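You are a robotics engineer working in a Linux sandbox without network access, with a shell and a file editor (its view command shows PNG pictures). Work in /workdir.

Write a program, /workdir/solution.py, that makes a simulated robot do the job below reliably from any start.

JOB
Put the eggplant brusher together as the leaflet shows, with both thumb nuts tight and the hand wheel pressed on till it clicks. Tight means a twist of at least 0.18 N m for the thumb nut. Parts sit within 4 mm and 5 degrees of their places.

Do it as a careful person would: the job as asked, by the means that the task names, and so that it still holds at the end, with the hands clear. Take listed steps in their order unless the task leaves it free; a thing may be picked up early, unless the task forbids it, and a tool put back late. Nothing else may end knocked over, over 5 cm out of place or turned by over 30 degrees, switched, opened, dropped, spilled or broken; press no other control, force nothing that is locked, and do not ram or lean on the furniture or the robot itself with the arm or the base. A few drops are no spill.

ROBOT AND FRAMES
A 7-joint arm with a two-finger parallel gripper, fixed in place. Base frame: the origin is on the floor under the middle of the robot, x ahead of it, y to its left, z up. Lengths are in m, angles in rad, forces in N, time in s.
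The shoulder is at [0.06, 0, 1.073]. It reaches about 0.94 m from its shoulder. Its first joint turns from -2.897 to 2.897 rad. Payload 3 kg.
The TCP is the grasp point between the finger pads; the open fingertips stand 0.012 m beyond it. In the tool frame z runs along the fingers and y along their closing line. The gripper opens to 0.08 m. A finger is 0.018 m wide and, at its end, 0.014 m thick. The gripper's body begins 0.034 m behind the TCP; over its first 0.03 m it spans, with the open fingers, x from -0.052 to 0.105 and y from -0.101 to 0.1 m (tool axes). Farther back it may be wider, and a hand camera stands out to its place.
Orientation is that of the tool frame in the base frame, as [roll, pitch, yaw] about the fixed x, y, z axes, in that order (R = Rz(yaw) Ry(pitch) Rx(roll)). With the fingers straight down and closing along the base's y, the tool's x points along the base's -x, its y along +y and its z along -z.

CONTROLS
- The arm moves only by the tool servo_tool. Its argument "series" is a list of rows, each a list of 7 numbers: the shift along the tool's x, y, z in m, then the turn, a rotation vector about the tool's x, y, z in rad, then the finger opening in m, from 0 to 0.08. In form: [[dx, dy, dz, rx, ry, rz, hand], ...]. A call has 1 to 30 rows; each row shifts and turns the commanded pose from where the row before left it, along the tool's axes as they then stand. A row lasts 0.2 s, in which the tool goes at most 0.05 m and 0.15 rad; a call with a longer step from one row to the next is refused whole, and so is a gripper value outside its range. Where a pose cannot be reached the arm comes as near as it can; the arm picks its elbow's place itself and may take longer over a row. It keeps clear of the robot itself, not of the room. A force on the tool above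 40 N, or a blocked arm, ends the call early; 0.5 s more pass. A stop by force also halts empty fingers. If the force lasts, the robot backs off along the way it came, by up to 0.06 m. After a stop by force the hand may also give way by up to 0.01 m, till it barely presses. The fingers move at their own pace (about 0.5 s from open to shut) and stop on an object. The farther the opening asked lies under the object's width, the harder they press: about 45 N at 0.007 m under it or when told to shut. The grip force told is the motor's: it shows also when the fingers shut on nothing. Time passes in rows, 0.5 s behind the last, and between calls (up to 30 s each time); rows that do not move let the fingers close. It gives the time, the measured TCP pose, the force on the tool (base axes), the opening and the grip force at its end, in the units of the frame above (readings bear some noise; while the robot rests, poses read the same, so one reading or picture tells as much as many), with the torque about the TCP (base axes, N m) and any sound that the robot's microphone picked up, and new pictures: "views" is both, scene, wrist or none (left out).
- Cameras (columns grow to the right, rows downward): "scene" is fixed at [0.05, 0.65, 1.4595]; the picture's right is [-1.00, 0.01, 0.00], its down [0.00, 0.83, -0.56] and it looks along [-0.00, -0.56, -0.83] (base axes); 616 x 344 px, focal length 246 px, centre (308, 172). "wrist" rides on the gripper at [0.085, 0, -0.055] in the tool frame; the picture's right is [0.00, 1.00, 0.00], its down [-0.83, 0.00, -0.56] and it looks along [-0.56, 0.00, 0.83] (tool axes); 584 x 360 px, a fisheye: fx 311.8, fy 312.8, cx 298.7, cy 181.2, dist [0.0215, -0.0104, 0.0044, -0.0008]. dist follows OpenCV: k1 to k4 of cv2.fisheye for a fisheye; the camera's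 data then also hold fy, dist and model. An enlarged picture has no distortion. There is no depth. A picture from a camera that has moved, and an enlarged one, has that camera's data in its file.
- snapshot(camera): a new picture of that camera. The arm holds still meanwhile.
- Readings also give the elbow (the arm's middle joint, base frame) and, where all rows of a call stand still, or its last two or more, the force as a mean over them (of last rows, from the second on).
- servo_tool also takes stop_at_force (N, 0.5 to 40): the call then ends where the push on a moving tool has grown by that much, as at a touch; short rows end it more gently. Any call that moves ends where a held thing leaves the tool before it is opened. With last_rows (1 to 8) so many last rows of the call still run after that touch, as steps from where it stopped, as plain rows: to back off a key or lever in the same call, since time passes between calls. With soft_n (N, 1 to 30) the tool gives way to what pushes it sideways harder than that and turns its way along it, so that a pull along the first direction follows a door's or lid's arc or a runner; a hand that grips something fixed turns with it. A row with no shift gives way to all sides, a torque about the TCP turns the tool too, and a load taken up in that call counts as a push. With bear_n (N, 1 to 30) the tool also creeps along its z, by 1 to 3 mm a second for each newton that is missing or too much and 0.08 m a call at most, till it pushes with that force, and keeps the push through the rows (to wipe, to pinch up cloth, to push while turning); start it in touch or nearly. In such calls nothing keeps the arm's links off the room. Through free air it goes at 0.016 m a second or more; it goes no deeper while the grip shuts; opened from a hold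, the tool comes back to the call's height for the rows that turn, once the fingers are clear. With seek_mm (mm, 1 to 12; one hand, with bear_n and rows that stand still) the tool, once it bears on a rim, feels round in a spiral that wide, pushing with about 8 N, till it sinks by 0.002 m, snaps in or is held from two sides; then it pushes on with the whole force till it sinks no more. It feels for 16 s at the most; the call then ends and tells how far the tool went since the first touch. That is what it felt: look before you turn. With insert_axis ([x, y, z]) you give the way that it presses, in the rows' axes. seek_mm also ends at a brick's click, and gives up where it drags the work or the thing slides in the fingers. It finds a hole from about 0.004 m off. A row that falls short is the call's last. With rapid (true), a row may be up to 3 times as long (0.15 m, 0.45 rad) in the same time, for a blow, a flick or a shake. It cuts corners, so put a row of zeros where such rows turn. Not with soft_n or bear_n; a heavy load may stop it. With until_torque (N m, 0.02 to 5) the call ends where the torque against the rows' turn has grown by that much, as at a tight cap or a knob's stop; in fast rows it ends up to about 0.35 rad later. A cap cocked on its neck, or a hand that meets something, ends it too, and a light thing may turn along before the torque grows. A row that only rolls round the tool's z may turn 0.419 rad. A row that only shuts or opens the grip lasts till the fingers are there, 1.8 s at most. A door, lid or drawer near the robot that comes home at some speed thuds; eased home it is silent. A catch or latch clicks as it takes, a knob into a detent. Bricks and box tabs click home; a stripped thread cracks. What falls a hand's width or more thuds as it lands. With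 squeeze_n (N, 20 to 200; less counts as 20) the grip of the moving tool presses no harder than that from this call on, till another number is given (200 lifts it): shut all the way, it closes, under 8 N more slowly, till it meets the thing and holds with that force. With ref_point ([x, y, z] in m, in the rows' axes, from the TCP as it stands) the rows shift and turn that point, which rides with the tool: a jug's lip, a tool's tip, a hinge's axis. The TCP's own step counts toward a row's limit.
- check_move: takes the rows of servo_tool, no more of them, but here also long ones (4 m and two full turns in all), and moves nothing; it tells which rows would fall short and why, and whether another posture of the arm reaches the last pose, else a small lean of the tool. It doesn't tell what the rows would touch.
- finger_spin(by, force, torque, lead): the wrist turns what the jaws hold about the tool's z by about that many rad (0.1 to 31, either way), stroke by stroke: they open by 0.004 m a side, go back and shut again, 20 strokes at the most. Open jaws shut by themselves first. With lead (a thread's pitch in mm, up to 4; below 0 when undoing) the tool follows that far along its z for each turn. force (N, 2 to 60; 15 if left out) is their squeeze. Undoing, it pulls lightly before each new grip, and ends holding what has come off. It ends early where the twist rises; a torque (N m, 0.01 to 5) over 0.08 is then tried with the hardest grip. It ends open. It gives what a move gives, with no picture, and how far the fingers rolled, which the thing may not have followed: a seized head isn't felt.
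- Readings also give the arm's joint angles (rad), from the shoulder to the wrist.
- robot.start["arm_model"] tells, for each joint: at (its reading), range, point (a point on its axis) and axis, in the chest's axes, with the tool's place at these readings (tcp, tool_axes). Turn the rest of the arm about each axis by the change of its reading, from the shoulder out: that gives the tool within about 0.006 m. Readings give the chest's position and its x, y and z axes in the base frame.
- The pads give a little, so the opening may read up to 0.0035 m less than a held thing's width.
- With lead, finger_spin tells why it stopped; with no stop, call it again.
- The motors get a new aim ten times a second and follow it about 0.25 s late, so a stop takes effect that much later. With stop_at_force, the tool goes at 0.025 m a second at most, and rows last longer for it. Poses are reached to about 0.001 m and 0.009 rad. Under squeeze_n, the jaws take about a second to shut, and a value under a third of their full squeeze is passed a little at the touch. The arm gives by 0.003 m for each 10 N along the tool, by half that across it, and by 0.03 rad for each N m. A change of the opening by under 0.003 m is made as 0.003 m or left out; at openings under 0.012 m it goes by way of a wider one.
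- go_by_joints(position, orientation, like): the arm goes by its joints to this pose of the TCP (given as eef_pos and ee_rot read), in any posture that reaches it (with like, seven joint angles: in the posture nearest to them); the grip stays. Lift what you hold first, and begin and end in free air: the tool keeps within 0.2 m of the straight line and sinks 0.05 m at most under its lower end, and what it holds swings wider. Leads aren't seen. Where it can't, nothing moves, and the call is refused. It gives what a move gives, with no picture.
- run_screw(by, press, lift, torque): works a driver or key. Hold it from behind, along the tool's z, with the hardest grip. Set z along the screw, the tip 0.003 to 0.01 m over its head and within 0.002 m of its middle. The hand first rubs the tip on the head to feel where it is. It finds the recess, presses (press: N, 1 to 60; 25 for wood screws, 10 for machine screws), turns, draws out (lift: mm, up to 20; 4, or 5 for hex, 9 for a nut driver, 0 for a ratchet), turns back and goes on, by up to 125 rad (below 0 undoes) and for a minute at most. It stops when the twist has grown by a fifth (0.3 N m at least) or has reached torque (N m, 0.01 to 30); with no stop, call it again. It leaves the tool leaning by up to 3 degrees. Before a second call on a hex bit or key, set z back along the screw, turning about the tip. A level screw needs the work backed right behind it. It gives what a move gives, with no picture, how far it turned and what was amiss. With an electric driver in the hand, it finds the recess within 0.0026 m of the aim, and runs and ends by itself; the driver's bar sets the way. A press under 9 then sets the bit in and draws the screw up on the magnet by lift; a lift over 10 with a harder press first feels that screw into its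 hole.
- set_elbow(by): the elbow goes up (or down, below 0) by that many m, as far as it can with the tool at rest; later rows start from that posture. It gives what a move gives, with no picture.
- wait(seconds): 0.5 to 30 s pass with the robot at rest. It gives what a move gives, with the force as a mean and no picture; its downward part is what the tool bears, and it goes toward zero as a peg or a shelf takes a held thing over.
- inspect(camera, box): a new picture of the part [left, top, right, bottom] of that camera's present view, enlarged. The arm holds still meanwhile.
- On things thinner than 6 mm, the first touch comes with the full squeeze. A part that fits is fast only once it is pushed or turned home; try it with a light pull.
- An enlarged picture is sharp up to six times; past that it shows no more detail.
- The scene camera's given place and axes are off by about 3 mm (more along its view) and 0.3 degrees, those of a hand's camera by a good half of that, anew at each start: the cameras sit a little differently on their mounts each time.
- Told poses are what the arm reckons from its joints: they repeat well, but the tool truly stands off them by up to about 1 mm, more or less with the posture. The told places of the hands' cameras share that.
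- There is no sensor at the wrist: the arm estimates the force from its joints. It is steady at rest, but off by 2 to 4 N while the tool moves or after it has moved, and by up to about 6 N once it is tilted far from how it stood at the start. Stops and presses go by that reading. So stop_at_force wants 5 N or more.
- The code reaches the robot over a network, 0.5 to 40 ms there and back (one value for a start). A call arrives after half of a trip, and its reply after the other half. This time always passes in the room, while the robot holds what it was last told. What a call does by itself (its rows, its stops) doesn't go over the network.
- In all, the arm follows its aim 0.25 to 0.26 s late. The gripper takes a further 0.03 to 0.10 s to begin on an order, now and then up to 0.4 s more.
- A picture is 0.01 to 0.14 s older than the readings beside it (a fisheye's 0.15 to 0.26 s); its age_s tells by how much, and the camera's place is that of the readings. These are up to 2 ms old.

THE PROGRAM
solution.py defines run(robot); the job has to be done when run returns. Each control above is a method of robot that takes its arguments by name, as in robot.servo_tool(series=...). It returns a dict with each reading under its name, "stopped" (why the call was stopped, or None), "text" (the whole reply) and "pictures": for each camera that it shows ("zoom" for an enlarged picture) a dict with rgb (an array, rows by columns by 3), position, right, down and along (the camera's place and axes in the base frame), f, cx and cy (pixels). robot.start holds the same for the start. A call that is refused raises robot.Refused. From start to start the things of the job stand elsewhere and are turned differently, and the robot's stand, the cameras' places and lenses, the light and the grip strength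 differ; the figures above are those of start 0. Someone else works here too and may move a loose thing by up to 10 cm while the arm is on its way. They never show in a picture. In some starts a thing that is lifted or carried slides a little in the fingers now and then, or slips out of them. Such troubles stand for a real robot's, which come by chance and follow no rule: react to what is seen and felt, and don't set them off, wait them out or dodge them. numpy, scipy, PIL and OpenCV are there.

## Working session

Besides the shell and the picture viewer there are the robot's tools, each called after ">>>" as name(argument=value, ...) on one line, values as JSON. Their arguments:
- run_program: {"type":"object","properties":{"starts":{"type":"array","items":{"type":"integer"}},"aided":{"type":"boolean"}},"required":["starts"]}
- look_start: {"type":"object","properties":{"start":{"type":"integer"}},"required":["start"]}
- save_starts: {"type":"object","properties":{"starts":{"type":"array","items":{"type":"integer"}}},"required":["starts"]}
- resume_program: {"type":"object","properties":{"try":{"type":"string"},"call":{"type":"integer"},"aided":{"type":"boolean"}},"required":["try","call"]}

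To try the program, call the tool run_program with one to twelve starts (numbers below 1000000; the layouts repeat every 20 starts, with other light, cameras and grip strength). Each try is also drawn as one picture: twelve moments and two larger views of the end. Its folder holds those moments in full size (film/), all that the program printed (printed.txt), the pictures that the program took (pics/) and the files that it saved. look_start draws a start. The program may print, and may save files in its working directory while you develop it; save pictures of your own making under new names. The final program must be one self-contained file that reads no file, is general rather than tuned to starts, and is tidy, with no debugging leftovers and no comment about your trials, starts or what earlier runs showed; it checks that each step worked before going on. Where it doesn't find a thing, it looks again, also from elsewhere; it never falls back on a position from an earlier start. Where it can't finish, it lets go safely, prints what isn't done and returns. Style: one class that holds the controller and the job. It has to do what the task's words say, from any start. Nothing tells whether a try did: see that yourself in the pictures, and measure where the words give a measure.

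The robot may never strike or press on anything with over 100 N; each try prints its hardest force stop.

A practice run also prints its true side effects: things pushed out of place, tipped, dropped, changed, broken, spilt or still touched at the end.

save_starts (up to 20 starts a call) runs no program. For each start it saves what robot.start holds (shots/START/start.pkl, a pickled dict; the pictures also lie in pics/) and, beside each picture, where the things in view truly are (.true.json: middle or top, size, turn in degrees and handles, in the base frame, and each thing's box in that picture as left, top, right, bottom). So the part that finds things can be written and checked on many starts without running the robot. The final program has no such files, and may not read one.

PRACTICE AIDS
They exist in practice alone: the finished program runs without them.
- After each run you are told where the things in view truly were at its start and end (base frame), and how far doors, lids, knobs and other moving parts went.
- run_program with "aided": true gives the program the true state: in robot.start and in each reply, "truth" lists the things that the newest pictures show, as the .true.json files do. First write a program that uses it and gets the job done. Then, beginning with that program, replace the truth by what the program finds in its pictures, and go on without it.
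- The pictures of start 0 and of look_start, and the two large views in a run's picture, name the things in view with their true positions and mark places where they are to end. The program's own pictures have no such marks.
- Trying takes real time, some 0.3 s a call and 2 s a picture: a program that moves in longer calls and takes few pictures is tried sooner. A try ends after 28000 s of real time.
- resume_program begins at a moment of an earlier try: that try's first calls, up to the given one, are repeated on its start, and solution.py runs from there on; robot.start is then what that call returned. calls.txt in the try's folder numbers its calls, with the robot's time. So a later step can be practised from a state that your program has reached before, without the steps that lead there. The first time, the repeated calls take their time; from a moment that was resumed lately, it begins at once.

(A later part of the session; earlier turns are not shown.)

>>> run_program(starts=[310,311,312,314,315,317,318,319,320,321,322,324], aided=true)

```text
start 310: the program ran to its end; ended at 1051 s after 480 calls; force stops 0; side effects: none; picture: runs/047_start310/film.png
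truly, at the start (base frame, m): brusher frame middle [0.625, -0.172, 0.791], turned -169.0 degrees; dirt pan middle [0.58, -0.363, 0.751], turned 175.0 degrees; drive brush middle [0.592, 0.044, 0.769], turned -94.0 degrees; short brush middle [0.572, -0.023, 0.769], turned -94.0 degrees; bearing keeper middle [0.39, -0.3, 0.754], turned -166.0 degrees; bearing keeper middle [0.429, -0.126, 0.754], turned 43.0 degrees; splash guard middle [0.47, -0.299, 0.79], turned -89.0 degrees; thumb nut middle [0.407, -0.04, 0.748], turned -31.0 degrees; thumb nut middle [0.744, -0.433, 0.748], turned 155.0 degrees; hand wheel middle [0.438, -0.408, 0.775], turned -179.0 degrees; seed packet middle [0.465, 0.154, 0.749], turned -86.0 degrees; brown mailer right inner wall middle [0.49, 0.241, 0.741], turned to -0.0 degrees (shut 90.0, open 0.0); brown mailer right wall top middle [0.49, 0.274, 0.741], turned to -0.0 degrees (shut 90.0, open 0.0); brown mailer right front ear middle [0.412, 0.321, 0.741], turned to -0.0 degrees (shut 90.0, open 0.0); brown mailer right outer wall middle [0.49, 0.308, 0.741], turned to -0.0 degrees (shut 90.0, open 0.0); seed packet middle [0.595, 0.154, 0.749], turned -93.0 degrees
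truly, at the end (base frame, m): brusher frame middle [0.625, -0.172, 0.791], turned -169.0 degrees; dirt pan middle [0.625, -0.172, 0.761], turned 11.0 degrees; drive brush middle [0.605, -0.146, 0.801], turned 101.0 degrees; short brush middle [0.63, -0.2, 0.801], turned 101.0 degrees; bearing keeper middle [0.711, -0.156, 0.817], turned 11.0 degrees; bearing keeper middle [0.54, -0.188, 0.817], turned -168.0 degrees; splash guard middle [0.637, -0.231, 0.812], turned 11.0 degrees; thumb nut middle [0.54, -0.189, 0.835], turned -3.0 degrees; thumb nut middle [0.71, -0.155, 0.835], turned -114.0 degrees; hand wheel middle [0.505, -0.166, 0.801], turned -79.0 degrees; fittings board middle [0.439, -0.278, 0.752], turned -89.0 degrees; roller rest middle [0.574, 0.011, 0.747], turned -94.0 degrees; brusher leaflet middle [0.88, -0.163, 0.873], turned -100.0 degrees
truly, parts that move: brown mailer right inner wall turns from 90 (shut) to 0 (open) degrees: -0 at the start, -0 to -0 on the way, -0 at the end; brown mailer right wall top turns from 90 (shut) to 0 (open) degrees: -0 at the start, -0 to -0 on the way, -0 at the end; brown mailer right front ear turns from 90 (shut) to 0 (open) degrees: -0 at the start, -0 to -0 on the way, -0 at the end; brown mailer right outer wall turns from 90 (shut) to 0 (open) degrees: -0 at the start, -0 to -0 on the way, -0 at the end; light switch rocker turns from -7 (shut) to 7 (open) degrees: 7 at the start, 7 to 7 on the way, 7 at the end; second light switch rocker turns from -7 (shut) to 7 (open) degrees: 7 at the start, 7 to 7 on the way, 7 at the end; brown mailer right back ear turns from 90 (shut) to 0 (open) degrees: 0 at the start, 0 to 0 on the way, 0 at the end; brown mailer right lid wing turns from 90 (shut) to 0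 (open) degrees: 0 at the start, 0 to 0 on the way, 0 at the end

start 311: the program ran to its end; ended at 1087 s after 513 calls; force stops 0; side effects: none; picture: runs/047_start311/film.png
truly, at the start (base frame, m): brusher frame middle [0.637, 0.353, 0.791], turned -55.0 degrees; dirt pan middle [0.804, 0.259, 0.751], turned -145.0 degrees; drive brush middle [0.468, 0.564, 0.769], turned -41.0 degrees; short brush middle [0.509, 0.507, 0.769], turned -41.0 degrees; bearing keeper middle [0.384, 0.424, 0.75], turned 54.0 degrees; bearing keeper middle [0.498, 0.311, 0.758], turned 55.0 degrees; splash guard middle [0.605, 0.195, 0.79], turned -45.0 degrees; thumb nut middle [0.701, 0.2, 0.748], turned -67.0 degrees; thumb nut middle [0.568, 0.109, 0.749], turned -108.0 degrees; hand wheel middle [0.657, 0.094, 0.775], turned -135.0 degrees; seed packet middle [0.291, 0.508, 0.749], turned -41.0 degrees; seed packet middle [0.383, 0.6, 0.749], turned -48.0 degrees; roller rest middle [0.483, 0.53, 0.747], turned -41.0 degrees; brown mailer right inner wall middle [0.247, 0.588, 0.741], turned to -0.0 degrees (shut 90.0, open 0.0); brown mailer right wall top middle [0.223, 0.611, 0.741], turned to -0.0 degrees (shut 90.0, open 0.0); brown mailer right outer wall middle [0.199, 0.635, 0.741], turned to -0.0 degrees (shut 90.0, open 0.0)
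truly, at the end (base frame, m): brusher frame middle [0.637, 0.353, 0.791], turned -55.0 degrees; dirt pan middle [0.638, 0.354, 0.761], turned 125.0 degrees; drive brush middle [0.621, 0.325, 0.801], turned -145.0 degrees; short brush middle [0.661, 0.37, 0.801], turned -145.0 degrees; bearing keeper middle [0.687, 0.282, 0.817], turned -55.0 degrees; bearing keeper middle [0.587, 0.425, 0.817], turned 125.0 degrees; splash guard middle [0.686, 0.388, 0.812], turned 125.0 degrees; thumb nut middle [0.587, 0.424, 0.835], turned 12.0 degrees; thumb nut middle [0.687, 0.282, 0.835], turned 36.0 degrees; hand wheel middle [0.679, 0.241, 0.801], turned -145.0 degrees; brusher leaflet middle [0.803, 0.58, 0.873], turned -52.0 degrees; fittings board middle [0.561, 0.183, 0.752], turned -46.0 degrees; roller rest middle [0.484, 0.529, 0.747], turned -42.0 degrees; light switch rocker middle [1.076, 0.529, 1.243], turned to 7.0 degrees (shut -7.0, open 7.0)
truly, parts that move: brown mailer right inner wall turns from 90 (shut) to 0 (open) degrees: -0 at the start, -0 to -0 on the way, -0 at the end; brown mailer right wall top turns from 90 (shut) to 0 (open) degrees: -0 at the start, -0 to -0 on the way, -0 at the end; brown mailer right outer wall turns from 90 (shut) to 0 (open) degrees: -0 at the start, -0 to -0 on the way, -0 at the end; light switch rocker turns from -7 (shut) to 7 (open) degrees: 7 at the start, 7 to 7 on the way, 7 at the end; brown mailer right back ear turns from 90 (shut) to 0 (open) degrees: 0 at the start, 0 to 0 on the way, 0 at the end; brown mailer right front ear turns from 90 (shut) to 0 (open) degrees: -0 at the start, -0 to -0 on the way, -0 at the end

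start 312: the program ran to its end; ended at 1321 s after 660 calls; force stops 0; side effects: none; picture: runs/047_start312/film.png
truly, at the start (base frame, m): brusher frame middle [0.709, 0.395, 0.791], turned -43.0 degrees; dirt pan middle [0.835, 0.253, 0.751], turned 45.0 degrees; drive brush middle [0.481, 0.563, 0.769], turned -57.0 degrees; short brush middle [0.505, 0.498, 0.769], turned -57.0 degrees; bearing keeper middle [0.529, 0.25, 0.758], turned 22.0 degrees; bearing keeper middle [0.416, 0.371, 0.75], turned -85.0 degrees; splash guard middle [0.639, 0.212, 0.79], turned -42.0 degrees; thumb nut middle [0.498, 0.345, 0.752], turned -133.0 degrees; thumb nut middle [0.693, 0.235, 0.748], turned -116.0 degrees; hand wheel middle [0.696, 0.114, 0.775], turned -132.0 degrees; fittings board middle [0.602, 0.204, 0.752], turned -42.0 degrees; roller rest middle [0.486, 0.527, 0.747], turned -57.0 degrees
truly, at the end (base frame, m): brusher frame middle [0.682, 0.407, 0.791], turned -36.0 degrees; dirt pan middle [0.682, 0.407, 0.761], turned -36.0 degrees; drive brush middle [0.678, 0.375, 0.801], turned -126.0 degrees; short brush middle [0.7, 0.43, 0.801], turned -126.0 degrees; bearing keeper middle [0.612, 0.458, 0.817], turned 144.0 degrees; bearing keeper middle [0.753, 0.357, 0.817], turned -36.0 degrees; splash guard middle [0.724, 0.452, 0.825], turned 146.0 degrees; thumb nut middle [0.611, 0.458, 0.835], turned -144.0 degrees; thumb nut middle [0.752, 0.356, 0.835], turned 116.0 degrees; hand wheel middle [0.76, 0.315, 0.801], turned 54.0 degrees; brusher leaflet middle [0.816, 0.626, 0.873], turned -36.0 degrees; roller rest middle [0.486, 0.527, 0.747], turned -57.0 degrees; fittings board middle [0.601, 0.203, 0.752], turned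 -42.0 degrees; seed packet middle [0.418, 0.636, 0.749], turned -48.0 degrees
truly, parts that move: brown mailer right inner wall turns from 90 (shut) to 0 (open) degrees: -0 at the start, -0 to -0 on the way, -0 at the end; brown mailer right wall top turns from 90 (shut) to 0 (open) degrees: -0 at the start, -0 to -0 on the way, -0 at the end; brown mailer right back ear turns from 90 (shut) to 0 (open) degrees: 0 at the start, 0 to 0 on the way, 0 at the end

start 314: the program ran to its end; ended at 1073 s after 495 calls; force stops 0; side effects: none; picture: runs/047_start314/film.png
truly, at the start (base frame, m): brusher frame middle [0.579, 0.355, 0.791], turned -132.0 degrees; dirt pan middle [0.698, 0.218, 0.751], turned -119.0 degrees; drive brush middle [0.382, 0.5, 0.769], turned -33.0 degrees; short brush middle [0.431, 0.45, 0.769], turned -33.0 degrees; bearing keeper middle [0.365, 0.273, 0.754], turned -129.0 degrees; bearing keeper middle [0.442, 0.286, 0.758], turned 44.0 degrees; splash guard middle [0.541, 0.196, 0.79], turned -46.0 degrees; thumb nut middle [0.42, 0.188, 0.748], turned 28.0 degrees; thumb nut middle [0.471, 0.206, 0.756], turned 131.0 degrees; hand wheel middle [0.591, 0.094, 0.775], turned -136.0 degrees; fittings board middle [0.503, 0.19, 0.752], turned -46.0 degrees
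truly, at the end (base frame, m): brusher frame middle [0.59, 0.398, 0.791], turned -130.0 degrees; dirt pan middle [0.592, 0.398, 0.761], turned -130.0 degrees; drive brush middle [0.559, 0.406, 0.801], turned 140.0 degrees; short brush middle [0.612, 0.379, 0.801], turned 140.0 degrees; bearing keeper middle [0.534, 0.332, 0.817], turned 50.0 degrees; bearing keeper middle [0.646, 0.465, 0.817], turned 50.0 degrees; splash guard middle [0.637, 0.36, 0.812], turned 50.0 degrees; thumb nut middle [0.534, 0.332, 0.835], turned 100.0 degrees; thumb nut middle [0.647, 0.465, 0.835], turned -161.0 degrees; hand wheel middle [0.493, 0.329, 0.801], turned 140.0 degrees; fittings board middle [0.504, 0.19, 0.752], turned -45.0 degrees; brusher leaflet middle [0.779, 0.531, 0.873], turned -60.0 degrees; roller rest middle [0.402, 0.469, 0.747], turned -33.0 degrees
truly, parts that move: light switch rocker turns from -7 (shut) to 7 (open) degrees: 7 at the start, 7 to 7 on the way, 7 at the end; second light switch rocker turns from -7 (shut) to 7 (open) degrees: 7 at the start, 7 to 7 on the way, 7 at the end; brown mailer right inner wall turns from 90 (shut) to 0 (open) degrees: -0 at the start, -0 to -0 on the way, -0 at the end; brown mailer right wall top turns from 90 (shut) to 0 (open) degrees: -0 at the start, -0 to -0 on the way, -0 at the end; brown mailer right outer wall turns from 90 (shut) to 0 (open) degrees: -0 at the start, -0 to -0 on the way, -0 at the end

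start 315: the program ran to its end; ended at 794 s after 386 calls; force stops 0; side effects: none; picture: runs/047_start315/film.png
truly, at the start (base frame, m): brusher frame middle [0.525, 0.411, 0.791], turned -49.0 degrees; dirt pan middle [0.69, 0.288, 0.751], turned -52.0 degrees; drive brush middle [0.338, 0.556, 0.769], turned -38.0 degrees; short brush middle [0.382, 0.502, 0.769], turned -38.0 degrees; bearing keeper middle [0.404, 0.351, 0.754], turned 29.0 degrees; bearing keeper middle [0.261, 0.414, 0.75], turned -138.0 degrees; splash guard middle [0.499, 0.231, 0.79], turned -45.0 degrees; thumb nut middle [0.606, 0.122, 0.749], turned -95.0 degrees; thumb nut middle [0.435, 0.244, 0.756], turned 169.0 degrees; hand wheel middle [0.551, 0.129, 0.775], turned -135.0 degrees; fittings board middle [0.462, 0.224, 0.752], turned -45.0 degrees
truly, at the end (base frame, m): brusher frame middle [0.422, 0.432, 0.791], turned -111.0 degrees; dirt pan middle [0.423, 0.432, 0.761], turned 69.0 degrees; drive brush middle [0.363, 0.437, 0.798], turned 141.0 degrees; short brush middle [0.45, 0.422, 0.801], turned 159.0 degrees; bearing keeper middle [0.454, 0.512, 0.817], turned 67.0 degrees; bearing keeper middle [0.404, 0.351, 0.819], turned 24.0 degrees; splash guard middle [0.487, 0.219, 0.79], turned -40.0 degrees; thumb nut middle [0.487, 0.184, 0.756], turned 175.0 degrees; hand wheel middle [0.549, 0.126, 0.775], turned -130.0 degrees; roller rest middle [0.325, 0.554, 0.747], turned -35.0 degrees; seed packet middle [0.273, 0.637, 0.749], turned -44.0 degrees; fittings board middle [0.452, 0.213, 0.752], turned -40.0 degrees; brusher leaflet middle [0.757, 0.572, 0.873], turned -45.0 degrees
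truly, parts that move: light switch rocker turns from -7 (shut) to 7 (open) degrees: 7 at the start, 7 to 7 on the way, 7 at the end; second light switch rocker turns from -7 (shut) to 7 (open) degrees: 7 at the start, 7 to 7 on the way, 7 at the end; brown mailer right inner wall turns from 90 (shut) to 0 (open) degrees: -0 at the start, -0 to -0 on the way, -0 at the end; brown mailer right wall top turns from 90 (shut) to 0 (open) degrees: -0 at the start, -0 to -0 on the way, -0 at the end; brown mailer right outer wall turns from 90 (shut) to 0 (open) degrees: -0 at the start, -0 to -0 on the way, -0 at the end

start 317: the program ran to its end; ended at 1319 s after 592 calls; force stops 0; side effects: none; picture: runs/047_start317/film.png
truly, at the start (base frame, m): brusher frame middle [0.537, 0.549, 0.791], turned -43.0 degrees; dirt pan middle [0.707, 0.447, 0.751], turned -37.0 degrees; drive brush middle [0.349, 0.729, 0.769], turned -49.0 degrees; short brush middle [0.381, 0.667, 0.769], turned -49.0 degrees; bearing keeper middle [0.291, 0.544, 0.75], turned 23.0 degrees; bearing keeper middle [0.398, 0.473, 0.758], turned 44.0 degrees; splash guard middle [0.496, 0.382, 0.79], turned -46.0 degrees; thumb nut middle [0.333, 0.368, 0.748], turned -72.0 degrees; thumb nut middle [0.607, 0.389, 0.748], turned -116.0 degrees; hand wheel middle [0.547, 0.28, 0.775], turned -136.0 degrees; fittings board middle [0.459, 0.376, 0.752], turned -46.0 degrees
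truly, at the end (base frame, m): brusher frame middle [0.536, 0.549, 0.791], turned -43.0 degrees; dirt pan middle [0.536, 0.55, 0.761], turned 137.0 degrees; drive brush middle [0.527, 0.518, 0.801], turned -133.0 degrees; short brush middle [0.556, 0.57, 0.801], turned -133.0 degrees; bearing keeper middle [0.599, 0.49, 0.817], turned -43.0 degrees; bearing keeper middle [0.473, 0.609, 0.817], turned -43.0 degrees; splash guard middle [0.577, 0.593, 0.812], turned 137.0 degrees; thumb nut middle [0.599, 0.489, 0.835], turned 70.0 degrees; thumb nut middle [0.473, 0.608, 0.835], turned 158.0 degrees; hand wheel middle [0.601, 0.448, 0.801], turned -133.0 degrees; brusher leaflet middle [0.682, 0.707, 0.873], turned -45.0 degrees; fittings board middle [0.44, 0.363, 0.752], turned -51.0 degrees; roller rest middle [0.359, 0.693, 0.747], turned -49.0 degrees
truly, parts that move: brown mailer right inner wall turns from 90 (shut) to 0 (open) degrees: -0 at the start, -0 to -0 on the way, -0 at the end; brown mailer right wall top turns from 90 (shut) to 0 (open) degrees: -0 at the start, -0 to -0 on the way, -0 at the end; brown mailer right back ear turns from 90 (shut) to 0 (open) degrees: 0 at the start, 0 to 0 on the way, 0 at the end; brown mailer right outer wall turns from 90 (shut) to 0 (open) degrees: -0 at the start, -0 to -0 on the way, -0 at the end

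start 318: the program ran to its end; ended at 1185 s after 554 calls; force stops 0; side effects: none; picture: runs/047_start318/film.png
truly, at the start (base frame, m): brusher frame middle [0.623, 0.267, 0.791], turned -46.0 degrees; dirt pan middle [0.781, 0.151, 0.751], turned 147.0 degrees; drive brush middle [0.424, 0.405, 0.769], turned -40.0 degrees; short brush middle [0.466, 0.349, 0.769], turned -40.0 degrees; bearing keeper middle [0.623, 0.109, 0.75], turned 57.0 degrees; bearing keeper middle [0.519, -0.01, 0.75], turned -136.0 degrees; splash guard middle [0.57, 0.089, 0.79], turned -45.0 degrees; thumb nut middle [0.404, 0.108, 0.748], turned 24.0 degrees; thumb nut middle [0.352, 0.242, 0.748], turned 60.0 degrees; hand wheel middle [0.622, -0.012, 0.775], turned -135.0 degrees; fittings board middle [0.532, 0.083, 0.752], turned -45.0 degrees; roller rest middle [0.439, 0.371, 0.747], turned -40.0 degrees; seed packet middle [0.255, 0.402, 0.749], turned -41.0 degrees; seed packet middle [0.347, 0.494, 0.749], turned -48.0 degrees; brusher leaflet middle [0.705, 0.491, 0.873], turned -46.0 degrees; brown mailer right inner wall middle [0.211, 0.482, 0.741], turned to -0.0 degrees (shut 90.0, open 0.0)
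truly, at the end (base frame, m): brusher frame middle [0.628, 0.271, 0.791], turned -46.0 degrees; dirt pan middle [0.629, 0.272, 0.761], turned -46.0 degrees; drive brush middle [0.617, 0.241, 0.801], turned -136.0 degrees; short brush middle [0.649, 0.291, 0.801], turned 44.0 degrees; bearing keeper middle [0.567, 0.334, 0.817], turned 134.0 degrees; bearing keeper middle [0.689, 0.209, 0.817], turned -46.0 degrees; splash guard middle [0.671, 0.312, 0.812], turned -46.0 degrees; thumb nut middle [0.688, 0.208, 0.835], turned -177.0 degrees; thumb nut middle [0.567, 0.334, 0.835], turned -155.0 degrees; hand wheel middle [0.687, 0.167, 0.801], turned -136.0 degrees; brusher leaflet middle [0.705, 0.491, 0.873], turned -46.0 degrees; fittings board middle [0.531, 0.082, 0.752], turned -46.0 degrees; roller rest middle [0.439, 0.371, 0.747], turned -40.0 degrees
truly, parts that move: brown mailer right inner wall turns from 90 (shut) to 0 (open) degrees: -0 at the start, -0 to -0 on the way, -0 at the end; brown mailer right wall top turns from 90 (shut) to 0 (open) degrees: -0 at the start, -0 to -0 on the way, -0 at the end; brown mailer right back ear turns from 90 (shut) to 0 (open) degrees: 0 at the start, 0 to 0 on the way, 0 at the end; brown mailer right outer wall turns from 90 (shut) to 0 (open) degrees: -0 at the start, -0 to -0 on the way, -0 at the end

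start 319: the program ran to its end; ended at 956 s after 435 calls; force stops 0; side effects: none; picture: runs/047_start319/film.png
truly, at the start (base frame, m): brusher frame middle [0.666, -0.16, 0.791], turned -95.0 degrees; dirt pan middle [0.657, -0.331, 0.751], turned 0.0 degrees; drive brush middle [0.62, 0.124, 0.769], turned -82.0 degrees; short brush middle [0.614, 0.055, 0.769], turned -82.0 degrees; bearing keeper middle [0.457, -0.106, 0.758], turned 0.0 degrees; bearing keeper middle [0.53, -0.075, 0.754], turned 134.0 degrees; splash guard middle [0.516, -0.24, 0.79], turned -90.0 degrees; thumb nut middle [0.41, -0.091, 0.748], turned -105.0 degrees; thumb nut middle [0.549, -0.395, 0.748], turned -107.0 degrees; hand wheel middle [0.481, -0.348, 0.775], turned 180.0 degrees; fittings board middle [0.485, -0.218, 0.752], turned -90.0 degrees
truly, at the end (base frame, m): brusher frame middle [0.666, -0.16, 0.791], turned -95.0 degrees; dirt pan middle [0.667, -0.159, 0.761], turned 86.0 degrees; drive brush middle [0.636, -0.172, 0.801], turned 175.0 degrees; short brush middle [0.695, -0.162, 0.801], turned -5.0 degrees; bearing keeper middle [0.659, -0.247, 0.817], turned 85.0 degrees; bearing keeper middle [0.673, -0.074, 0.817], turned -95.0 degrees; splash guard middle [0.726, -0.165, 0.812], turned 85.0 degrees; thumb nut middle [0.673, -0.073, 0.835], turned -151.0 degrees; thumb nut middle [0.659, -0.247, 0.835], turned -21.0 degrees; hand wheel middle [0.627, -0.273, 0.801], turned 175.0 degrees; brusher leaflet middle [0.936, -0.153, 0.873], turned -78.0 degrees; fittings board middle [0.485, -0.218, 0.752], turned -90.0 degrees
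truly, parts that move: brown mailer right inner wall turns from 90 (shut) to 0 (open) degrees: -0 at the start, -0 to -0 on the way, -0 at the end; brown mailer right wall top turns from 90 (shut) to 0 (open) degrees: -0 at the start, -0 to -0 on the way, -0 at the end; brown mailer right outer wall turns from 90 (shut) to 0 (open) degrees: -0 at the start, -0 to -0 on the way, -0 at the end

start 320: the program ran to its end; ended at 1155 s after 535 calls; force stops 0; side effects: none; picture: runs/047_start320/film.png
truly, at the start (base frame, m): brusher frame middle [0.619, 0.464, 0.791], turned -39.0 degrees; dirt pan middle [0.76, 0.333, 0.751], turned -47.0 degrees; drive brush middle [0.412, 0.652, 0.769], turned -38.0 degrees; short brush middle [0.456, 0.598, 0.769], turned -38.0 degrees; bearing keeper middle [0.379, 0.475, 0.75], turned -150.0 degrees; bearing keeper middle [0.446, 0.394, 0.758], turned 15.0 degrees; splash guard middle [0.579, 0.31, 0.79], turned -48.0 degrees; thumb nut middle [0.477, 0.246, 0.748], turned 149.0 degrees; thumb nut middle [0.543, 0.3, 0.756], turned -164.0 degrees; hand wheel middle [0.625, 0.207, 0.775], turned -138.0 degrees; fittings board middle [0.541, 0.306, 0.752], turned -48.0 degrees; roller rest middle [0.428, 0.619, 0.747], turned -38.0 degrees; seed packet middle [0.255, 0.614, 0.749], turned -41.0 degrees
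truly, at the end (base frame, m): brusher frame middle [0.619, 0.463, 0.791], turned -39.0 degrees; dirt pan middle [0.62, 0.464, 0.761], turned 141.0 degrees; drive brush middle [0.612, 0.432, 0.801], turned -129.0 degrees; short brush middle [0.637, 0.486, 0.801], turned -129.0 degrees; bearing keeper middle [0.551, 0.518, 0.817], turned -39.0 degrees; bearing keeper middle [0.687, 0.409, 0.817], turned -39.0 degrees; splash guard middle [0.657, 0.51, 0.812], turned -38.0 degrees; thumb nut middle [0.687, 0.409, 0.835], turned -60.0 degrees; thumb nut middle [0.551, 0.518, 0.835], turned -7.0 degrees; hand wheel middle [0.692, 0.368, 0.801], turned -129.0 degrees; brusher leaflet middle [0.796, 0.642, 0.873], turned -35.0 degrees; fittings board middle [0.541, 0.306, 0.752], turned -48.0 degrees; roller rest middle [0.428, 0.619, 0.747], turned -38.0 degrees
truly, parts that move: light switch rocker turns from -7 (shut) to 7 (open) degrees: 7 at the start, 7 to 7 on the way, 7 at the end; second light switch rocker turns from -7 (shut) to 7 (open) degrees: 7 at the start, 7 to 7 on the way, 7 at the end; brown mailer right inner wall turns from 90 (shut) to 0 (open) degrees: -0 at the start, -0 to -0 on the way, -0 at the end; brown mailer right wall top turns from 90 (shut) to 0 (open) degrees: -0 at the start, -0 to -0 on the way, -0 at the end; brown mailer right back ear turns from 90 (shut) to 0 (open) degrees: 0 at the start, 0 to 0 on the way, 0 at the end; brown mailer right outer wall turns from 90 (shut) to 0 (open) degrees: -0 at the start, -0 to -0 on the way, -0 at the end; brown mailer right front ear turns from 90 (shut) to 0 (open) degrees: -0 at the start, -0 to -0 on the way, -0 at the end

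start 321: the program ran to its end; ended at 1026 s after 478 calls; force stops 0; side effects: none; picture: runs/047_start321/film.png
truly, at the start (base frame, m): brusher frame middle [0.695, 0.426, 0.791], turned -53.0 degrees; dirt pan middle [0.835, 0.281, 0.751], turned 63.0 degrees; drive brush middle [0.504, 0.562, 0.769], turned -62.0 degrees; short brush middle [0.522, 0.495, 0.769], turned -62.0 degrees; bearing keeper middle [0.527, 0.335, 0.758], turned 144.0 degrees; bearing keeper middle [0.432, 0.401, 0.75], turned -135.0 degrees; splash guard middle [0.678, 0.234, 0.79], turned -42.0 degrees; thumb nut middle [0.529, 0.191, 0.748], turned 116.0 degrees; thumb nut middle [0.618, 0.225, 0.756], turned 143.0 degrees; hand wheel middle [0.736, 0.137, 0.775], turned -132.0 degrees; seed packet middle [0.326, 0.544, 0.749], turned -41.0 degrees; brown mailer right inner wall middle [0.282, 0.623, 0.741], turned to -0.0 degrees (shut 90.0, open 0.0); brown mailer right wall top middle [0.259, 0.646, 0.741], turned to -0.0 degrees (shut 90.0, open 0.0); roller rest middle [0.506, 0.525, 0.747], turned -62.0 degrees; brown mailer right front ear middle [0.171, 0.624, 0.741], turned to -0.0 degrees (shut 90.0, open 0.0); seed packet middle [0.418, 0.636, 0.749], turned -48.0 degrees
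truly, at the end (base frame, m): brusher frame middle [0.672, 0.41, 0.791], turned -39.0 degrees; dirt pan middle [0.672, 0.411, 0.761], turned -39.0 degrees; drive brush middle [0.666, 0.379, 0.801], turned -129.0 degrees; short brush middle [0.692, 0.432, 0.801], turned 51.0 degrees; bearing keeper middle [0.605, 0.464, 0.817], turned 141.0 degrees; bearing keeper middle [0.741, 0.355, 0.817], turned -39.0 degrees; splash guard middle [0.71, 0.456, 0.812], turned 141.0 degrees; thumb nut middle [0.74, 0.355, 0.835], turned 119.0 degrees; thumb nut middle [0.605, 0.465, 0.835], turned -47.0 degrees; hand wheel middle [0.745, 0.315, 0.801], turned -129.0 degrees; brusher leaflet middle [0.856, 0.583, 0.873], turned -50.0 degrees; fittings board middle [0.642, 0.226, 0.752], turned -42.0 degrees; roller rest middle [0.506, 0.525, 0.747], turned -62.0 degrees
truly, parts that move: brown mailer right inner wall turns from 90 (shut) to 0 (open) degrees: -0 at the start, -0 to -0 on the way, -0 at the end; brown mailer right wall top turns from 90 (shut) to 0 (open) degrees: -0 at the start, -0 to -0 on the way, -0 at the end; brown mailer right front ear turns from 90 (shut) to 0 (open) degrees: -0 at the start, -0 to -0 on the way, -0 at the end; brown mailer right back ear turns from 90 (shut) to 0 (open) degrees: 0 at the start, 0 to 0 on the way, 0 at the end; brown mailer right outer wall turns from 90 (shut) to 0 (open) degrees: -0 at the start, -0 to -0 on the way, -0 at the end

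start 322: the program ran to its end; ended at 1323 s after 573 calls; force stops 0; side effects: none; picture: runs/047_start322/film.png
truly, at the start (base frame, m): brusher frame middle [0.538, 0.329, 0.791], turned -42.0 degrees; dirt pan middle [0.682, 0.2, 0.751], turned 22.0 degrees; drive brush middle [0.335, 0.477, 0.769], turned -45.0 degrees; short brush middle [0.372, 0.418, 0.769], turned -45.0 degrees; bearing keeper middle [0.258, 0.328, 0.75], turned -133.0 degrees; bearing keeper middle [0.464, 0.247, 0.75], turned -130.0 degrees; splash guard middle [0.499, 0.16, 0.79], turned -45.0 degrees; thumb nut middle [0.355, 0.151, 0.748], turned 43.0 degrees; thumb nut middle [0.585, 0.006, 0.748], turned 81.0 degrees; hand wheel middle [0.551, 0.059, 0.775], turned -135.0 degrees; seed packet middle [0.185, 0.473, 0.749], turned -41.0 degrees; roller rest middle [0.347, 0.442, 0.747], turned -45.0 degrees; brown mailer right inner wall middle [0.141, 0.552, 0.741], turned to -0.0 degrees (shut 90.0, open 0.0); seed packet middle [0.276, 0.565, 0.749], turned -48.0 degrees; brown mailer right wall top middle [0.117, 0.576, 0.741], turned to -0.0 degrees (shut 90.0, open 0.0); brown mailer right front ear middle [0.029, 0.553, 0.741], turned to -0.0 degrees (shut 90.0, open 0.0)
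truly, at the end (base frame, m): brusher frame middle [0.537, 0.329, 0.791], turned -42.0 degrees; dirt pan middle [0.537, 0.329, 0.761], turned 138.0 degrees; drive brush middle [0.528, 0.297, 0.801], turned -132.0 degrees; short brush middle [0.556, 0.351, 0.801], turned -132.0 degrees; bearing keeper middle [0.601, 0.27, 0.817], turned 138.0 degrees; bearing keeper middle [0.473, 0.387, 0.817], turned 138.0 degrees; splash guard middle [0.577, 0.373, 0.813], turned -42.0 degrees; thumb nut middle [0.601, 0.27, 0.835], turned -147.0 degrees; thumb nut middle [0.472, 0.387, 0.835], turned 122.0 degrees; hand wheel middle [0.603, 0.229, 0.801], turned -132.0 degrees; brusher leaflet middle [0.654, 0.581, 0.873], turned -38.0 degrees; roller rest middle [0.348, 0.442, 0.747], turned -45.0 degrees; fittings board middle [0.45, 0.144, 0.752], turned -47.0 degrees; seed packet middle [0.276, 0.565, 0.749], turned -48.0 degrees
truly, parts that move: brown mailer right inner wall turns from 90 (shut) to 0 (open) degrees: -0 at the start, -0 to -0 on the way, -0 at the end; brown mailer right wall top turns from 90 (shut) to 0 (open) degrees: -0 at the start, -0 to -0 on the way, -0 at the end; brown mailer right front ear turns from 90 (shut) to 0 (open) degrees: -0 at the start, -0 to -0 on the way, -0 at the end; brown mailer right outer wall turns from 90 (shut) to 0 (open) degrees: -0 at the start, -0 to -0 on the way, -0 at the end

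start 324: the program ran to its end; ended at 1160 s after 515 calls; force stops 0; side effects: none; picture: runs/047_start324/film.png
truly, at the start (base frame, m): brusher frame middle [0.619, 0.496, 0.791], turned -54.0 degrees; dirt pan middle [0.742, 0.324, 0.751], turned -42.0 degrees; drive brush middle [0.444, 0.636, 0.769], turned -41.0 degrees; short brush middle [0.485, 0.58, 0.769], turned -41.0 degrees; bearing keeper middle [0.453, 0.354, 0.758], turned 122.0 degrees; bearing keeper middle [0.493, 0.275, 0.758], turned 18.0 degrees; splash guard middle [0.551, 0.286, 0.79], turned -46.0 degrees; thumb nut middle [0.335, 0.483, 0.748], turned -141.0 degrees; thumb nut middle [0.693, 0.242, 0.748], turned -36.0 degrees; hand wheel middle [0.601, 0.184, 0.775], turned -136.0 degrees; fittings board middle [0.513, 0.28, 0.752], turned -46.0 degrees
truly, at the end (base frame, m): brusher frame middle [0.608, 0.483, 0.791], turned -63.0 degrees; dirt pan middle [0.608, 0.483, 0.761], turned 117.0 degrees; drive brush middle [0.589, 0.457, 0.801], turned -153.0 degrees; short brush middle [0.634, 0.496, 0.801], turned 27.0 degrees; bearing keeper middle [0.648, 0.405, 0.817], turned -63.0 degrees; bearing keeper middle [0.57, 0.56, 0.817], turned -63.0 degrees; splash guard middle [0.662, 0.509, 0.812], turned -63.0 degrees; thumb nut middle [0.648, 0.405, 0.835], turned -8.0 degrees; thumb nut middle [0.569, 0.56, 0.835], turned 102.0 degrees; hand wheel middle [0.636, 0.366, 0.801], turned -153.0 degrees; brusher leaflet middle [0.719, 0.703, 0.873], turned -42.0 degrees; fittings board middle [0.513, 0.281, 0.752], turned -46.0 degrees; roller rest middle [0.459, 0.602, 0.747], turned -41.0 degrees
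truly, parts that move: brown mailer right inner wall turns from 90 (shut) to 0 (open) degrees: -0 at the start, -0 to -0 on the way, -0 at the end; brown mailer right wall top turns from 90 (shut) to 0 (open) degrees: -0 at the start, -0 to -0 on the way, -0 at the end
```

```bash
cd /workdir; for s in 310 311 314 317 318 319 320 321 322 324; do echo "== $s"; sed -n '/DROP/,$p' runs/047_start$s/log.txt | grep 'plan_\|SETBACK\|STOP\|locate.*guard' | grep -v 'guard none' | cut -c1-120; done; echo; sed -n '/DROP/,$p' runs/047_start312/log.txt | cut -c1-140 | grep -v 'check_hold.*firm\|still_there\|sight_frame'
```

```text
== 310
locate #435-442 1.4s guard tilt 0.0 z -0.3 err [ 0.6  1.8 -0.6] d100
plan_seat #442-442 0.7s guard cost 0 lean 0/0 at [-35.   0.  72.] margin 12.0/8.0
== 311
locate #466-473 1.2s guard tilt 90.0 z 25.3 err [0.1 0.6 0. ] d109
plan_pry #473-473 11.9s cost 185 rise 90 roll 60 at [35.  0. 92.] lean 30 span 19
== 314
locate #451-458 1.2s guard tilt 100.7 z 24.4 err [ 0.8  0.  -1.2] d103
plan_pry #458-458 9.1s cost 161 rise 79 roll 50 at [75.  0. 89.] lean 30 span 17
== 317
locate #424-431 1.3s guard tilt 45.2 z 0.2 err [-0.3  0.1 -0.3] d100
plan_ledge #431-431 1.5s way [ 67. -67.   0.] lean 0
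locate #440-447 1.6s guard tilt 52.0 z 0.1 err [-0.7  1.  -0.2] d103
plan_ledge #447-447 1.5s way [ 67. -67.   0.] lean 0
locate #456-463 1.4s guard tilt 57.3 z 0.1 err [-0.7  0.9 -0.4] d106
plan_ledge #463-463 1.0s way [ 144. -160.    0.] lean 0
locate #472-479 1.5s guard tilt 64.0 z 0.3 err [-0.2  0.4 -0.5] d109
plan_ledge #479-479 1.2s way [ 13. -16.   0.] lean 0
locate #488-495 1.4s guard tilt 70.5 z 0.0 err [ 0.   0.5 -0.3] d112
plan_ledge #495-495 1.5s way [ 31. -39.   0.] lean 0
locate #504-511 1.4s guard tilt 82.9 z 2.0 err [ 0.1  0.1 -0.2] d115
plan_ledge #511-511 1.2s way [ 135. -167.    0.] lean 12
locate #523-530 0.9s guard tilt 90.0 z 2.4 err [-0.1 -0.   1. ] d118
plan_ledge #530-530 1.5s way [ 67. -67.   0.] lean 0
locate #541-548 1.0s guard tilt 90.0 z 2.4 err [-0.4  0.7  0.9] d121
plan_pry #548-548 10.7s cost 193 rise -90 roll -60 at [-55.   0.  89.] lean 30 span 24
== 318
locate #400-407 1.4s guard tilt 103.9 z 21.1 err [-0.2  0.  -0.8] d95
plan_pry #407-407 9.0s cost 207 rise 76 roll 60 at [75.  0. 92.] lean 16 span 19
pick #407-417 SETBACK the fingers missed the guard
locate #419-426 1.4s guard tilt 96.4 z 10.6 err [-0.2 -0.1  0.1] d98
plan_ledge #426-426 1.1s way [ 114. -126.    0.] lean 12
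locate #438-445 0.7s guard tilt 96.3 z 10.2 err [-0.4 -0.4 -1.3] d101
plan_pry #445-445 10.5s cost 141 rise 84 roll 50 at [-75.   0.  79.] lean 34 span 29
slot_in #468-524 SETBACK the splash guard does not go into its slots
== 319
locate #389-396 1.1s guard tilt 5.5 z 7.7 err [0.  0.6 0.4] d92
plan_seat #396-396 0.9s guard cost 3 lean 5/0 at [-35.   0.  72.] margin 12.0/8.0
== 320
locate #407-414 1.3s guard tilt 78.7 z 8.2 err [-0.1  1.1 -0.9] d96
plan_pry #414-414 9.0s cost 218 rise -79 roll -70 at [-55.   0.  92.] lean 10 span 28
confirm #446-453 SETBACK the splash guard does not sit in its place
locate #453-460 6.5s guard tilt 12.1 z 31.0 err [ -6.8   2.2 -13.9] d108
plan_seat #460-460 1.0s guard cost 7 lean 12/0 at [-35.   0.  72.] margin 12.0/8.0
pick #460-465 SETBACK the hand was stopped on its way
locate #466-473 SETBACK the guard is not where it was
locate #483-490 5.3s guard tilt 26.1 z 43.1 err [-0.1  1.1 -5.1] d116
plan_seat #490-490 0.6s guard cost 16 lean 26/0 at [-35.   0.  72.] margin 12.0/8.0
== 321
locate #432-439 1.0s guard tilt 15.4 z -0.2 err [-0.2 -0.4 -0.2] d101
plan_seat #439-439 0.4s guard cost 19 lean 15/0 at [-55.   0.  72.] margin 12.0/8.0
== 322
locate #399-406 1.9s guard tilt 50.0 z 6.6 err [0.1 0.8 0.1] d95
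plan_ledge #406-406 1.6s way [ 22. -27.   0.] lean 0
locate #415-422 1.9s guard tilt 55.1 z 7.0 err [-0.2  1.  -0.4] d98
plan_ledge #422-422 1.6s way [-15.  13.   0.] lean 0
locate #433-440 2.4s guard tilt 64.8 z 8.7 err [ 1.2 -0.9 -0. ] d101
plan_ledge #440-440 1.1s way [ 33. -37.   0.] lean 0
locate #449-456 SETBACK the guard is not where it was
locate #466-473 5.2s guard tilt 71.4 z 8.5 err [ 1.   0.3 -0.8] d109
plan_ledge #473-473 1.3s way [ 64. -71.   0.] lean 0
locate #482-489 1.4s guard tilt 90.0 z 10.6 err [ 0.2  0.  -1.1] d112
plan_ledge #489-489 1.5s way [ 134. -149.    0.] lean 12
locate #501-508 4.4s guard tilt 95.1 z 9.9 err [ 0.1  0.5 -0.7] d115
plan_ledge #508-508 1.0s way [ 54. -59.   0.] lean 0
locate #519-526 0.9s guard tilt 95.2 z 9.8 err [-0.4 -0.  -0.8] d118
plan_pry #526-526 10.2s cost 160 rise 85 roll 60 at [-75.   0.  79.] lean 25 span 41
== 324
locate #425-432 0.9s guard tilt 88.5 z 7.5 err [ 0.4 -0.1 -0.6] d100
plan_ledge #432-432 1.7s way [ 78. -17.   0.] lean 0
locate #443-450 0.9s guard tilt 89.2 z 5.6 err [ 1.2  0.4 -0.1] d103
plan_ledge #450-450 1.2s way [ 28. -21.   0.] lean 0
locate #461-468 0.7s guard tilt 88.8 z 5.0 err [ 0.6 -0.2 -0.3] d106
plan_pry #468-468 11.0s cost 159 rise -89 roll -60 at [35.  0. 84.] lean 29 span 33

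   DROP at row 9 of 30
  P: the guard slipped out of the fingers
recover #424-424 0.0s 
--- splash guard try 1 at #424
survey #424-434 1.4s fra:1 gua:2 boa:8 pac:131 pac:1 d102
locate #434-441 1.3s guard tilt 83.8 z 3.3 err [-0.1  0.1  0.6] d104
plan_seat #441-441 0.0s guard none
plan_pull #441-441 0.9s leeway 14.4 at [87. 61. 70.] move [-31.6 -9.1 0.0 | 0.0 -0.0 7.2]
  remeasure #461-461 0.0s DENIED guard f0.50 q0.07 seen 1.13
survey #461-471 2.5s fra:1 gua:1 boa:8 pac:130 pac:1 d108
locate #453-471 5.0s frame tilt 0.0 z 0.4 err [-0.8  0.3  1.2] d111
shift_frame #441-471 5.4s [681.2 407.3 741.2 | 0.0 0.0 -36.0]
locate #471-478 1.5s guard tilt 84.3 z 3.2 err [-0.6  0.5  0.2] d113
plan_seat #478-478 0.0s guard none
plan_ledge #478-478 1.0s way [ 71. -64.   0.] lean 12
drag #478-489 0.2s 
locate #489-496 1.2s guard tilt 90.0 z 2.4 err [-0.9 -0.5  1.1] d116
plan_seat #496-496 0.0s guard none
plan_ledge #496-496 1.4s way [ 93. -84.   0.] lean 20
drag #496-507 0.2s 
locate #507-514 0.8s guard tilt 90.0 z 2.4 err [-0.6 -0.6  1.1] d119
plan_seat #514-514 0.0s guard none
plan_pry #514-514 9.9s cost 185 rise 90 roll 60 at [-75.   0.  89.] lean 30 span 24
  check_hold #523-525 0.2s REF gap 4.2 [0.6 -0.1 0.1 | 1.5 -1.5 -0.3] q0.82 d121
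pick #514-526 0.4s 
  check_hold #530-532 0.2s SLID gap 4.2 [0.4 0.2 0.8 | -1.0 3.9 0.4] q0.92 d123
  check_hold #534-536 0.2s SLID gap 4.2 [-0.3 0.2 3.8 | 0.2 -1.4 0.2] q0.95 d124
draw_back #544-545 0.0s 
draw_back #552-553 0.0s 
draw_back #560-561 0.0s 
draw_back #568-569 0.0s 
draw_back #576-577 0.0s 
draw_back #581-582 0.0s 
draw_back #589-590 0.0s 
slot_in #537-590 SETBACK the splash guard does not go into its slots
  P: the splash guard does not go into its slots
recover #590-593 0.3s 
--- splash guard try 2 at #593
draw_back #610-611 0.0s 
draw_back #618-619 0.0s 
draw_back #626-627 0.0s 
draw_back #634-635 0.0s 
draw_back #642-643 0.0s 
slot_in #603-650 3.3s short -1.8
confirm #653-660 0.8s splash guard [0.7 -0.9 -0.9 | -1.5 -2.3 0.3] q0.33 f0.59 seen 1.56 d156
  P: The splash guard is in place.
  P: The brusher is assembled.
calls 660 cpu 171
```

```bash
cd /workdir && sed -n '/right keeper try 0/,$p' runs/047_start315/log.txt | cut -c1-150
```

```text
--- right keeper try 0 at #150
plan_seat #150-150 1.3s keeper none
plan_aside #150-150 2.9s keeper none
plan_drag #150-150 1.2s way [-89.  65.   0.] lean 0 cost -13
plan_seat #150-150 0.6s keeper cost 4 lean 1/0 at [ 0.  0. 20.] margin 12.0/8.0
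locate #150-157 1.6s keeper tilt 5.9 z -1.3 err [-0.  -0.9 -0.9] d35
plan_seat #157-157 0.5s keeper cost 7 lean 6/0 at [ 0.  0. 20.] margin 12.0/8.0
  still_there #160-162 0.1s [0.2 0.5 -0.2 | -0.0 -0.0 0.0]q0.85 f0.79 seen 1.00 d36
  check_hold #165-167 0.3s REF gap 17.6 [-0.8 0.7 0.5 | -0.2 -0.3 0.0] q0.88 d37
pick #157-168 0.5s 
  sight_frame #171-171 0.1s [-1.0 0.4 0.0 | -0.0 -0.0 -0.0]q0.83 f0.88 seen 0.73 d38
  check_hold #171-173 0.4s firm gap 17.6 [-0.0 -0.3 -0.1 | -0.0 -0.1 0.0] q0.97 d39
  check_hold #175-177 0.3s firm gap 17.6 [-0.0 0.2 -0.1 | -0.0 -0.0 0.0] q0.97 d40
insert #178-179 0.0s short 1.2 force [-0.3, -3.0, -0.2]
  sight_frame #189-189 0.1s [1.0 -0.4 -0.0 | -0.0 -0.0 -0.0]q0.77 f0.85 seen 1.14 d41
confirm #182-189 0.7s right keeper [0.0 -0.0 -0.2 | -0.1 -0.8 -0.2] q0.89 f0.79 seen 1.86 d43
  P: The right keeper is in place.
--- left keeper try 0 at #189
locate #189-196 2.1s keeper tilt 9.2 z 3.4 err [-0.1 -1.4 -0.3] d45
plan_seat #196-196 1.4s keeper none
plan_aside #196-196 3.1s keeper none
plan_drag #196-196 1.2s way [-100.   45.    0.] lean 0 cost -26
  still_there #199-201 0.1s [-0.0 1.1 0.2 | 0.0 -0.0 -0.1]q0.76 f0.90 seen 0.92 d46
drag #196-207 0.2s 
locate #207-214 1.7s keeper tilt 8.1 z -1.2 err [ 0.9 -0.8 -0.8] d48
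plan_seat #214-214 0.9s keeper cost 73 lean 30/30 at [ 0. -6. 20.] margin 5.0/8.0
  still_there #217-219 0.1s [1.7 2.3 -0.3 | 0.0 0.0 0.2]q0.83 f0.85 seen 0.97 d49
  check_hold #222-224 0.3s REF gap 17.8 [1.1 0.4 -0.1 | -0.1 0.6 -0.3] q0.85 d50
pick #214-225 0.5s 
  sight_frame #228-228 0.1s [1.1 -0.6 0.0 | 0.0 -0.0 -0.0]q0.71 f0.87 seen 0.72 d51
  check_hold #228-230 0.3s firm gap 17.8 [0.3 -0.0 0.1 | -0.0 0.1 0.0] q0.96 d52
  check_hold #232-234 0.3s firm gap 17.8 [0.3 0.3 -0.0 | -0.1 0.1 0.1] q0.92 d53
insert #235-236 0.0s short 3.6 force [-1.5, -1.1, 0.2]
  sight_frame #246-246 0.2s [-0.5 0.3 0.0 | -0.0 -0.0 -0.1]q0.80 f0.87 seen 1.23 d54
confirm #239-246 0.7s left keeper [-0.0 -0.6 -0.3 | 0.1 -0.1 0.1] q0.93 f0.78 seen 1.75 d56
  P: The left keeper is in place.
--- right thumb nut try 0 at #246
plan_seat #246-246 0.3s nut cost 26 lean 4/0 at [ 0.  0. 19.] margin 12.0/8.0
plan_seat #246-246 0.4s nut cost 5 lean 5/0 at [ 0.  0. 16.] margin 12.0/8.0
locate #246-253 1.8s nut tilt 7.7 z 0.5 err [-0.8 -1.5 -0. ] d58
plan_seat #253-253 0.4s nut cost 29 lean 8/0 at [ 0.  0. 19.] margin 12.0/8.0
  still_there #256-258 0.1s [0.2 0.3 -0.0 | -0.0 0.0 0.0]q0.53 f0.81 seen 0.98 d59
  check_hold #261-263 0.3s REF gap 24.7 [0.1 1.0 0.6 | 0.3 -4.0 -0.0] q1.00 d60
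pick #253-264 0.4s 
   #265 servo_tool STOP stopped in row 20: the held thing left the tool; the commanded pose is now the measured one
  P: the nut slipped out of the fingers
recover #265-267 0.0s 
--- right thumb nut try 1 at #267
survey #267-277 3.6s fra:3 gua:3 boa:8 whe:4 nut:3 nut:151 pac:4 pac:131 d63
plan_seat #277-277 0.2s nut cost 30 lean 4/0 at [ 0.  0. 19.] margin 12.0/8.0
plan_seat #277-277 0.0s nut none
plan_aside #277-277 5.7s nut none
plan_pull #277-277 2.4s leeway 11.8 at [ 87. -59.  70.] move [-40.0 39.1 0.2 | 0.0 -0.0 6.6]
locate #277-284 2.9s nut tilt 0.0 z 8.0 err [-0.9 -1.   0.5] d65
plan_seat #284-284 0.2s nut cost 37 lean 0/0 at [ 0.  0. 19.] margin 12.0/8.0
  still_there #287-289 0.1s [0.0 0.0 0.0 | -0.0 0.0 -0.0]q0.00 f0.00 seen 0.00 d66
pick #284-293 SETBACK the fingers missed the nut
  P: the fingers missed the nut
recover #293-295 0.0s 
--- right thumb nut try 2 at #295
plan_seat #295-295 0.2s nut cost 37 lean 0/0 at [ 0.  0. 19.] margin 12.0/8.0
plan_seat #295-295 0.0s nut none
plan_aside #295-295 6.2s nut none
plan_pull #295-295 2.3s leeway 11.8 at [ 87. -59.  70.] move [-40.0 39.1 0.2 | 0.0 -0.0 6.6]
locate #295-302 SETBACK the nut is not where it was
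  P: the nut is not where it was
recover #302-302 0.0s 
--- right thumb nut try 3 at #302
survey #302-318 10.5s fra:2 gua:3 boa:8 whe:2 nut:81 nut:152 pac:3 pac:130 d73
plan_seat #318-318 0.1s nut none
plan_aside #318-318 10.1s nut none
plan_drag #318-318 2.3s way [-53. -38.   0.] lean 25 cost -3
plan_seat #318-318 0.0s nut none
plan_aside #318-318 6.2s nut none
plan_pull #318-318 2.3s leeway 11.4 at [ 87. -59.  70.] move [-40.0 39.1 0.2 | 0.0 -0.0 6.7]
locate #318-325 5.4s nut tilt 180.0 z 16.0 err [143.2  48.6  -7.5] d75
plan_seat #325-325 0.0s nut none
plan_seat #325-325 0.0s nut none
plan_aside #325-325 5.9s nut cost 416 lean 45/45 at [-6. -3. -1.] margin 8.0/8.0
  still_there #328-330 0.1s [1.0 1.8 -0.0 | 0.0 -0.0 -0.0]q0.91 f0.92 seen 0.79 d76
pick #325-334 0.2s 
  check_hold #335-337 0.3s SLID gap 24.5 [-4.0 0.8 1.7 | 0.5 -0.3 0.5] q0.88 d77
set_down #334-341 0.5s 
plan_seat #341-341 0.1s nut none
plan_aside #341-341 9.6s nut none
plan_drag #341-341 2.2s way [-53. -38.   0.] lean 25 cost -3
plan_seat #341-341 0.0s nut none
plan_seat #341-341 0.0s nut none
plan_aside #341-341 2.9s nut cost 212 lean 60/30 at [-5.  0.  7.] margin 12.0/8.0
  remeasure #348-348 0.0s DENIED board f0.19 q0.08 seen 0.61
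locate #341-348 SETBACK the nut is not where it was
  P: the nut is not where it was
recover #348-348 0.0s 
--- right thumb nut try 4 at #348
  remeasure #358-358 0.3s DENIED frame f-0.70 q0.17 seen 2.48
  remeasure #358-358 0.1s DENIED guard f-0.73 q0.42 seen 0.69
  remeasure #358-358 0.0s DENIED nut f-0.56 q0.28 seen 2.00
survey #348-358 11.5s fra:2 gua:3 boa:8 whe:2 nut:2 nut:142 pac:5 pac:3 d82
plan_seat #358-358 0.1s nut none
plan_seat #358-358 0.6s nut cost 0 lean 0/0 at [ 0.  0. 16.] margin 12.0/8.0
plan_aside #358-358 1.4s nut cost 43 lean 10/8 at [-1. -1. 19.] margin 12.0/8.0
plan_seat #358-358 0.2s nut none
plan_aside #358-358 7.8s nut none
plan_drag #358-358 1.4s way [-23.  26.   0.] lean 0 cost -35
locate #358-365 2.9s nut tilt 0.0 z 8.0 err [-1.2 -0.6  0.5] d84
plan_seat #365-365 0.1s nut none
plan_aside #365-365 8.9s nut none
plan_drag #365-365 2.4s way [-73. -33.   0.] lean 25 cost -35
still_there #368-370 SETBACK the nut has been moved
drag #365-370 SETBACK the nut has been moved
  P: the nut has been moved
recover #370-372 0.0s 
--- right thumb nut try 5 at #372
plan_seat #372-372 0.1s nut none
plan_aside #372-372 10.6s nut none
plan_drag #372-372 2.7s way [-73. -33.   0.] lean 25 cost -35
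plan_seat #372-372 0.2s nut none
plan_aside #372-372 7.4s nut none
plan_drag #372-372 1.5s way [-23.  26.   0.] lean 0 cost -35
locate #372-379 5.6s nut tilt 14.4 z 32.2 err [147.3   8.3  32.5] d87
plan_seat #379-379 0.2s nut none
plan_seat #379-379 0.7s nut cost 0 lean 0/0 at [ 0.  0. 16.] margin 12.0/8.0
plan_aside #379-379 2.9s nut cost 129 lean 57/45 at [-6.  1. 16.] margin 8.0/8.0
  still_there #382-384 0.1s [-0.7 -0.5 0.2 | 0.0 -0.0 -0.0]q0.45 f0.32 seen 0.88 d88
pick #379-385 SETBACK the hand was stopped on its way
  P: the hand was stopped on its way
  P: Not done: right thumb nut, left thumb nut, hand wheel, splash guard
calls 386 cpu 238
```

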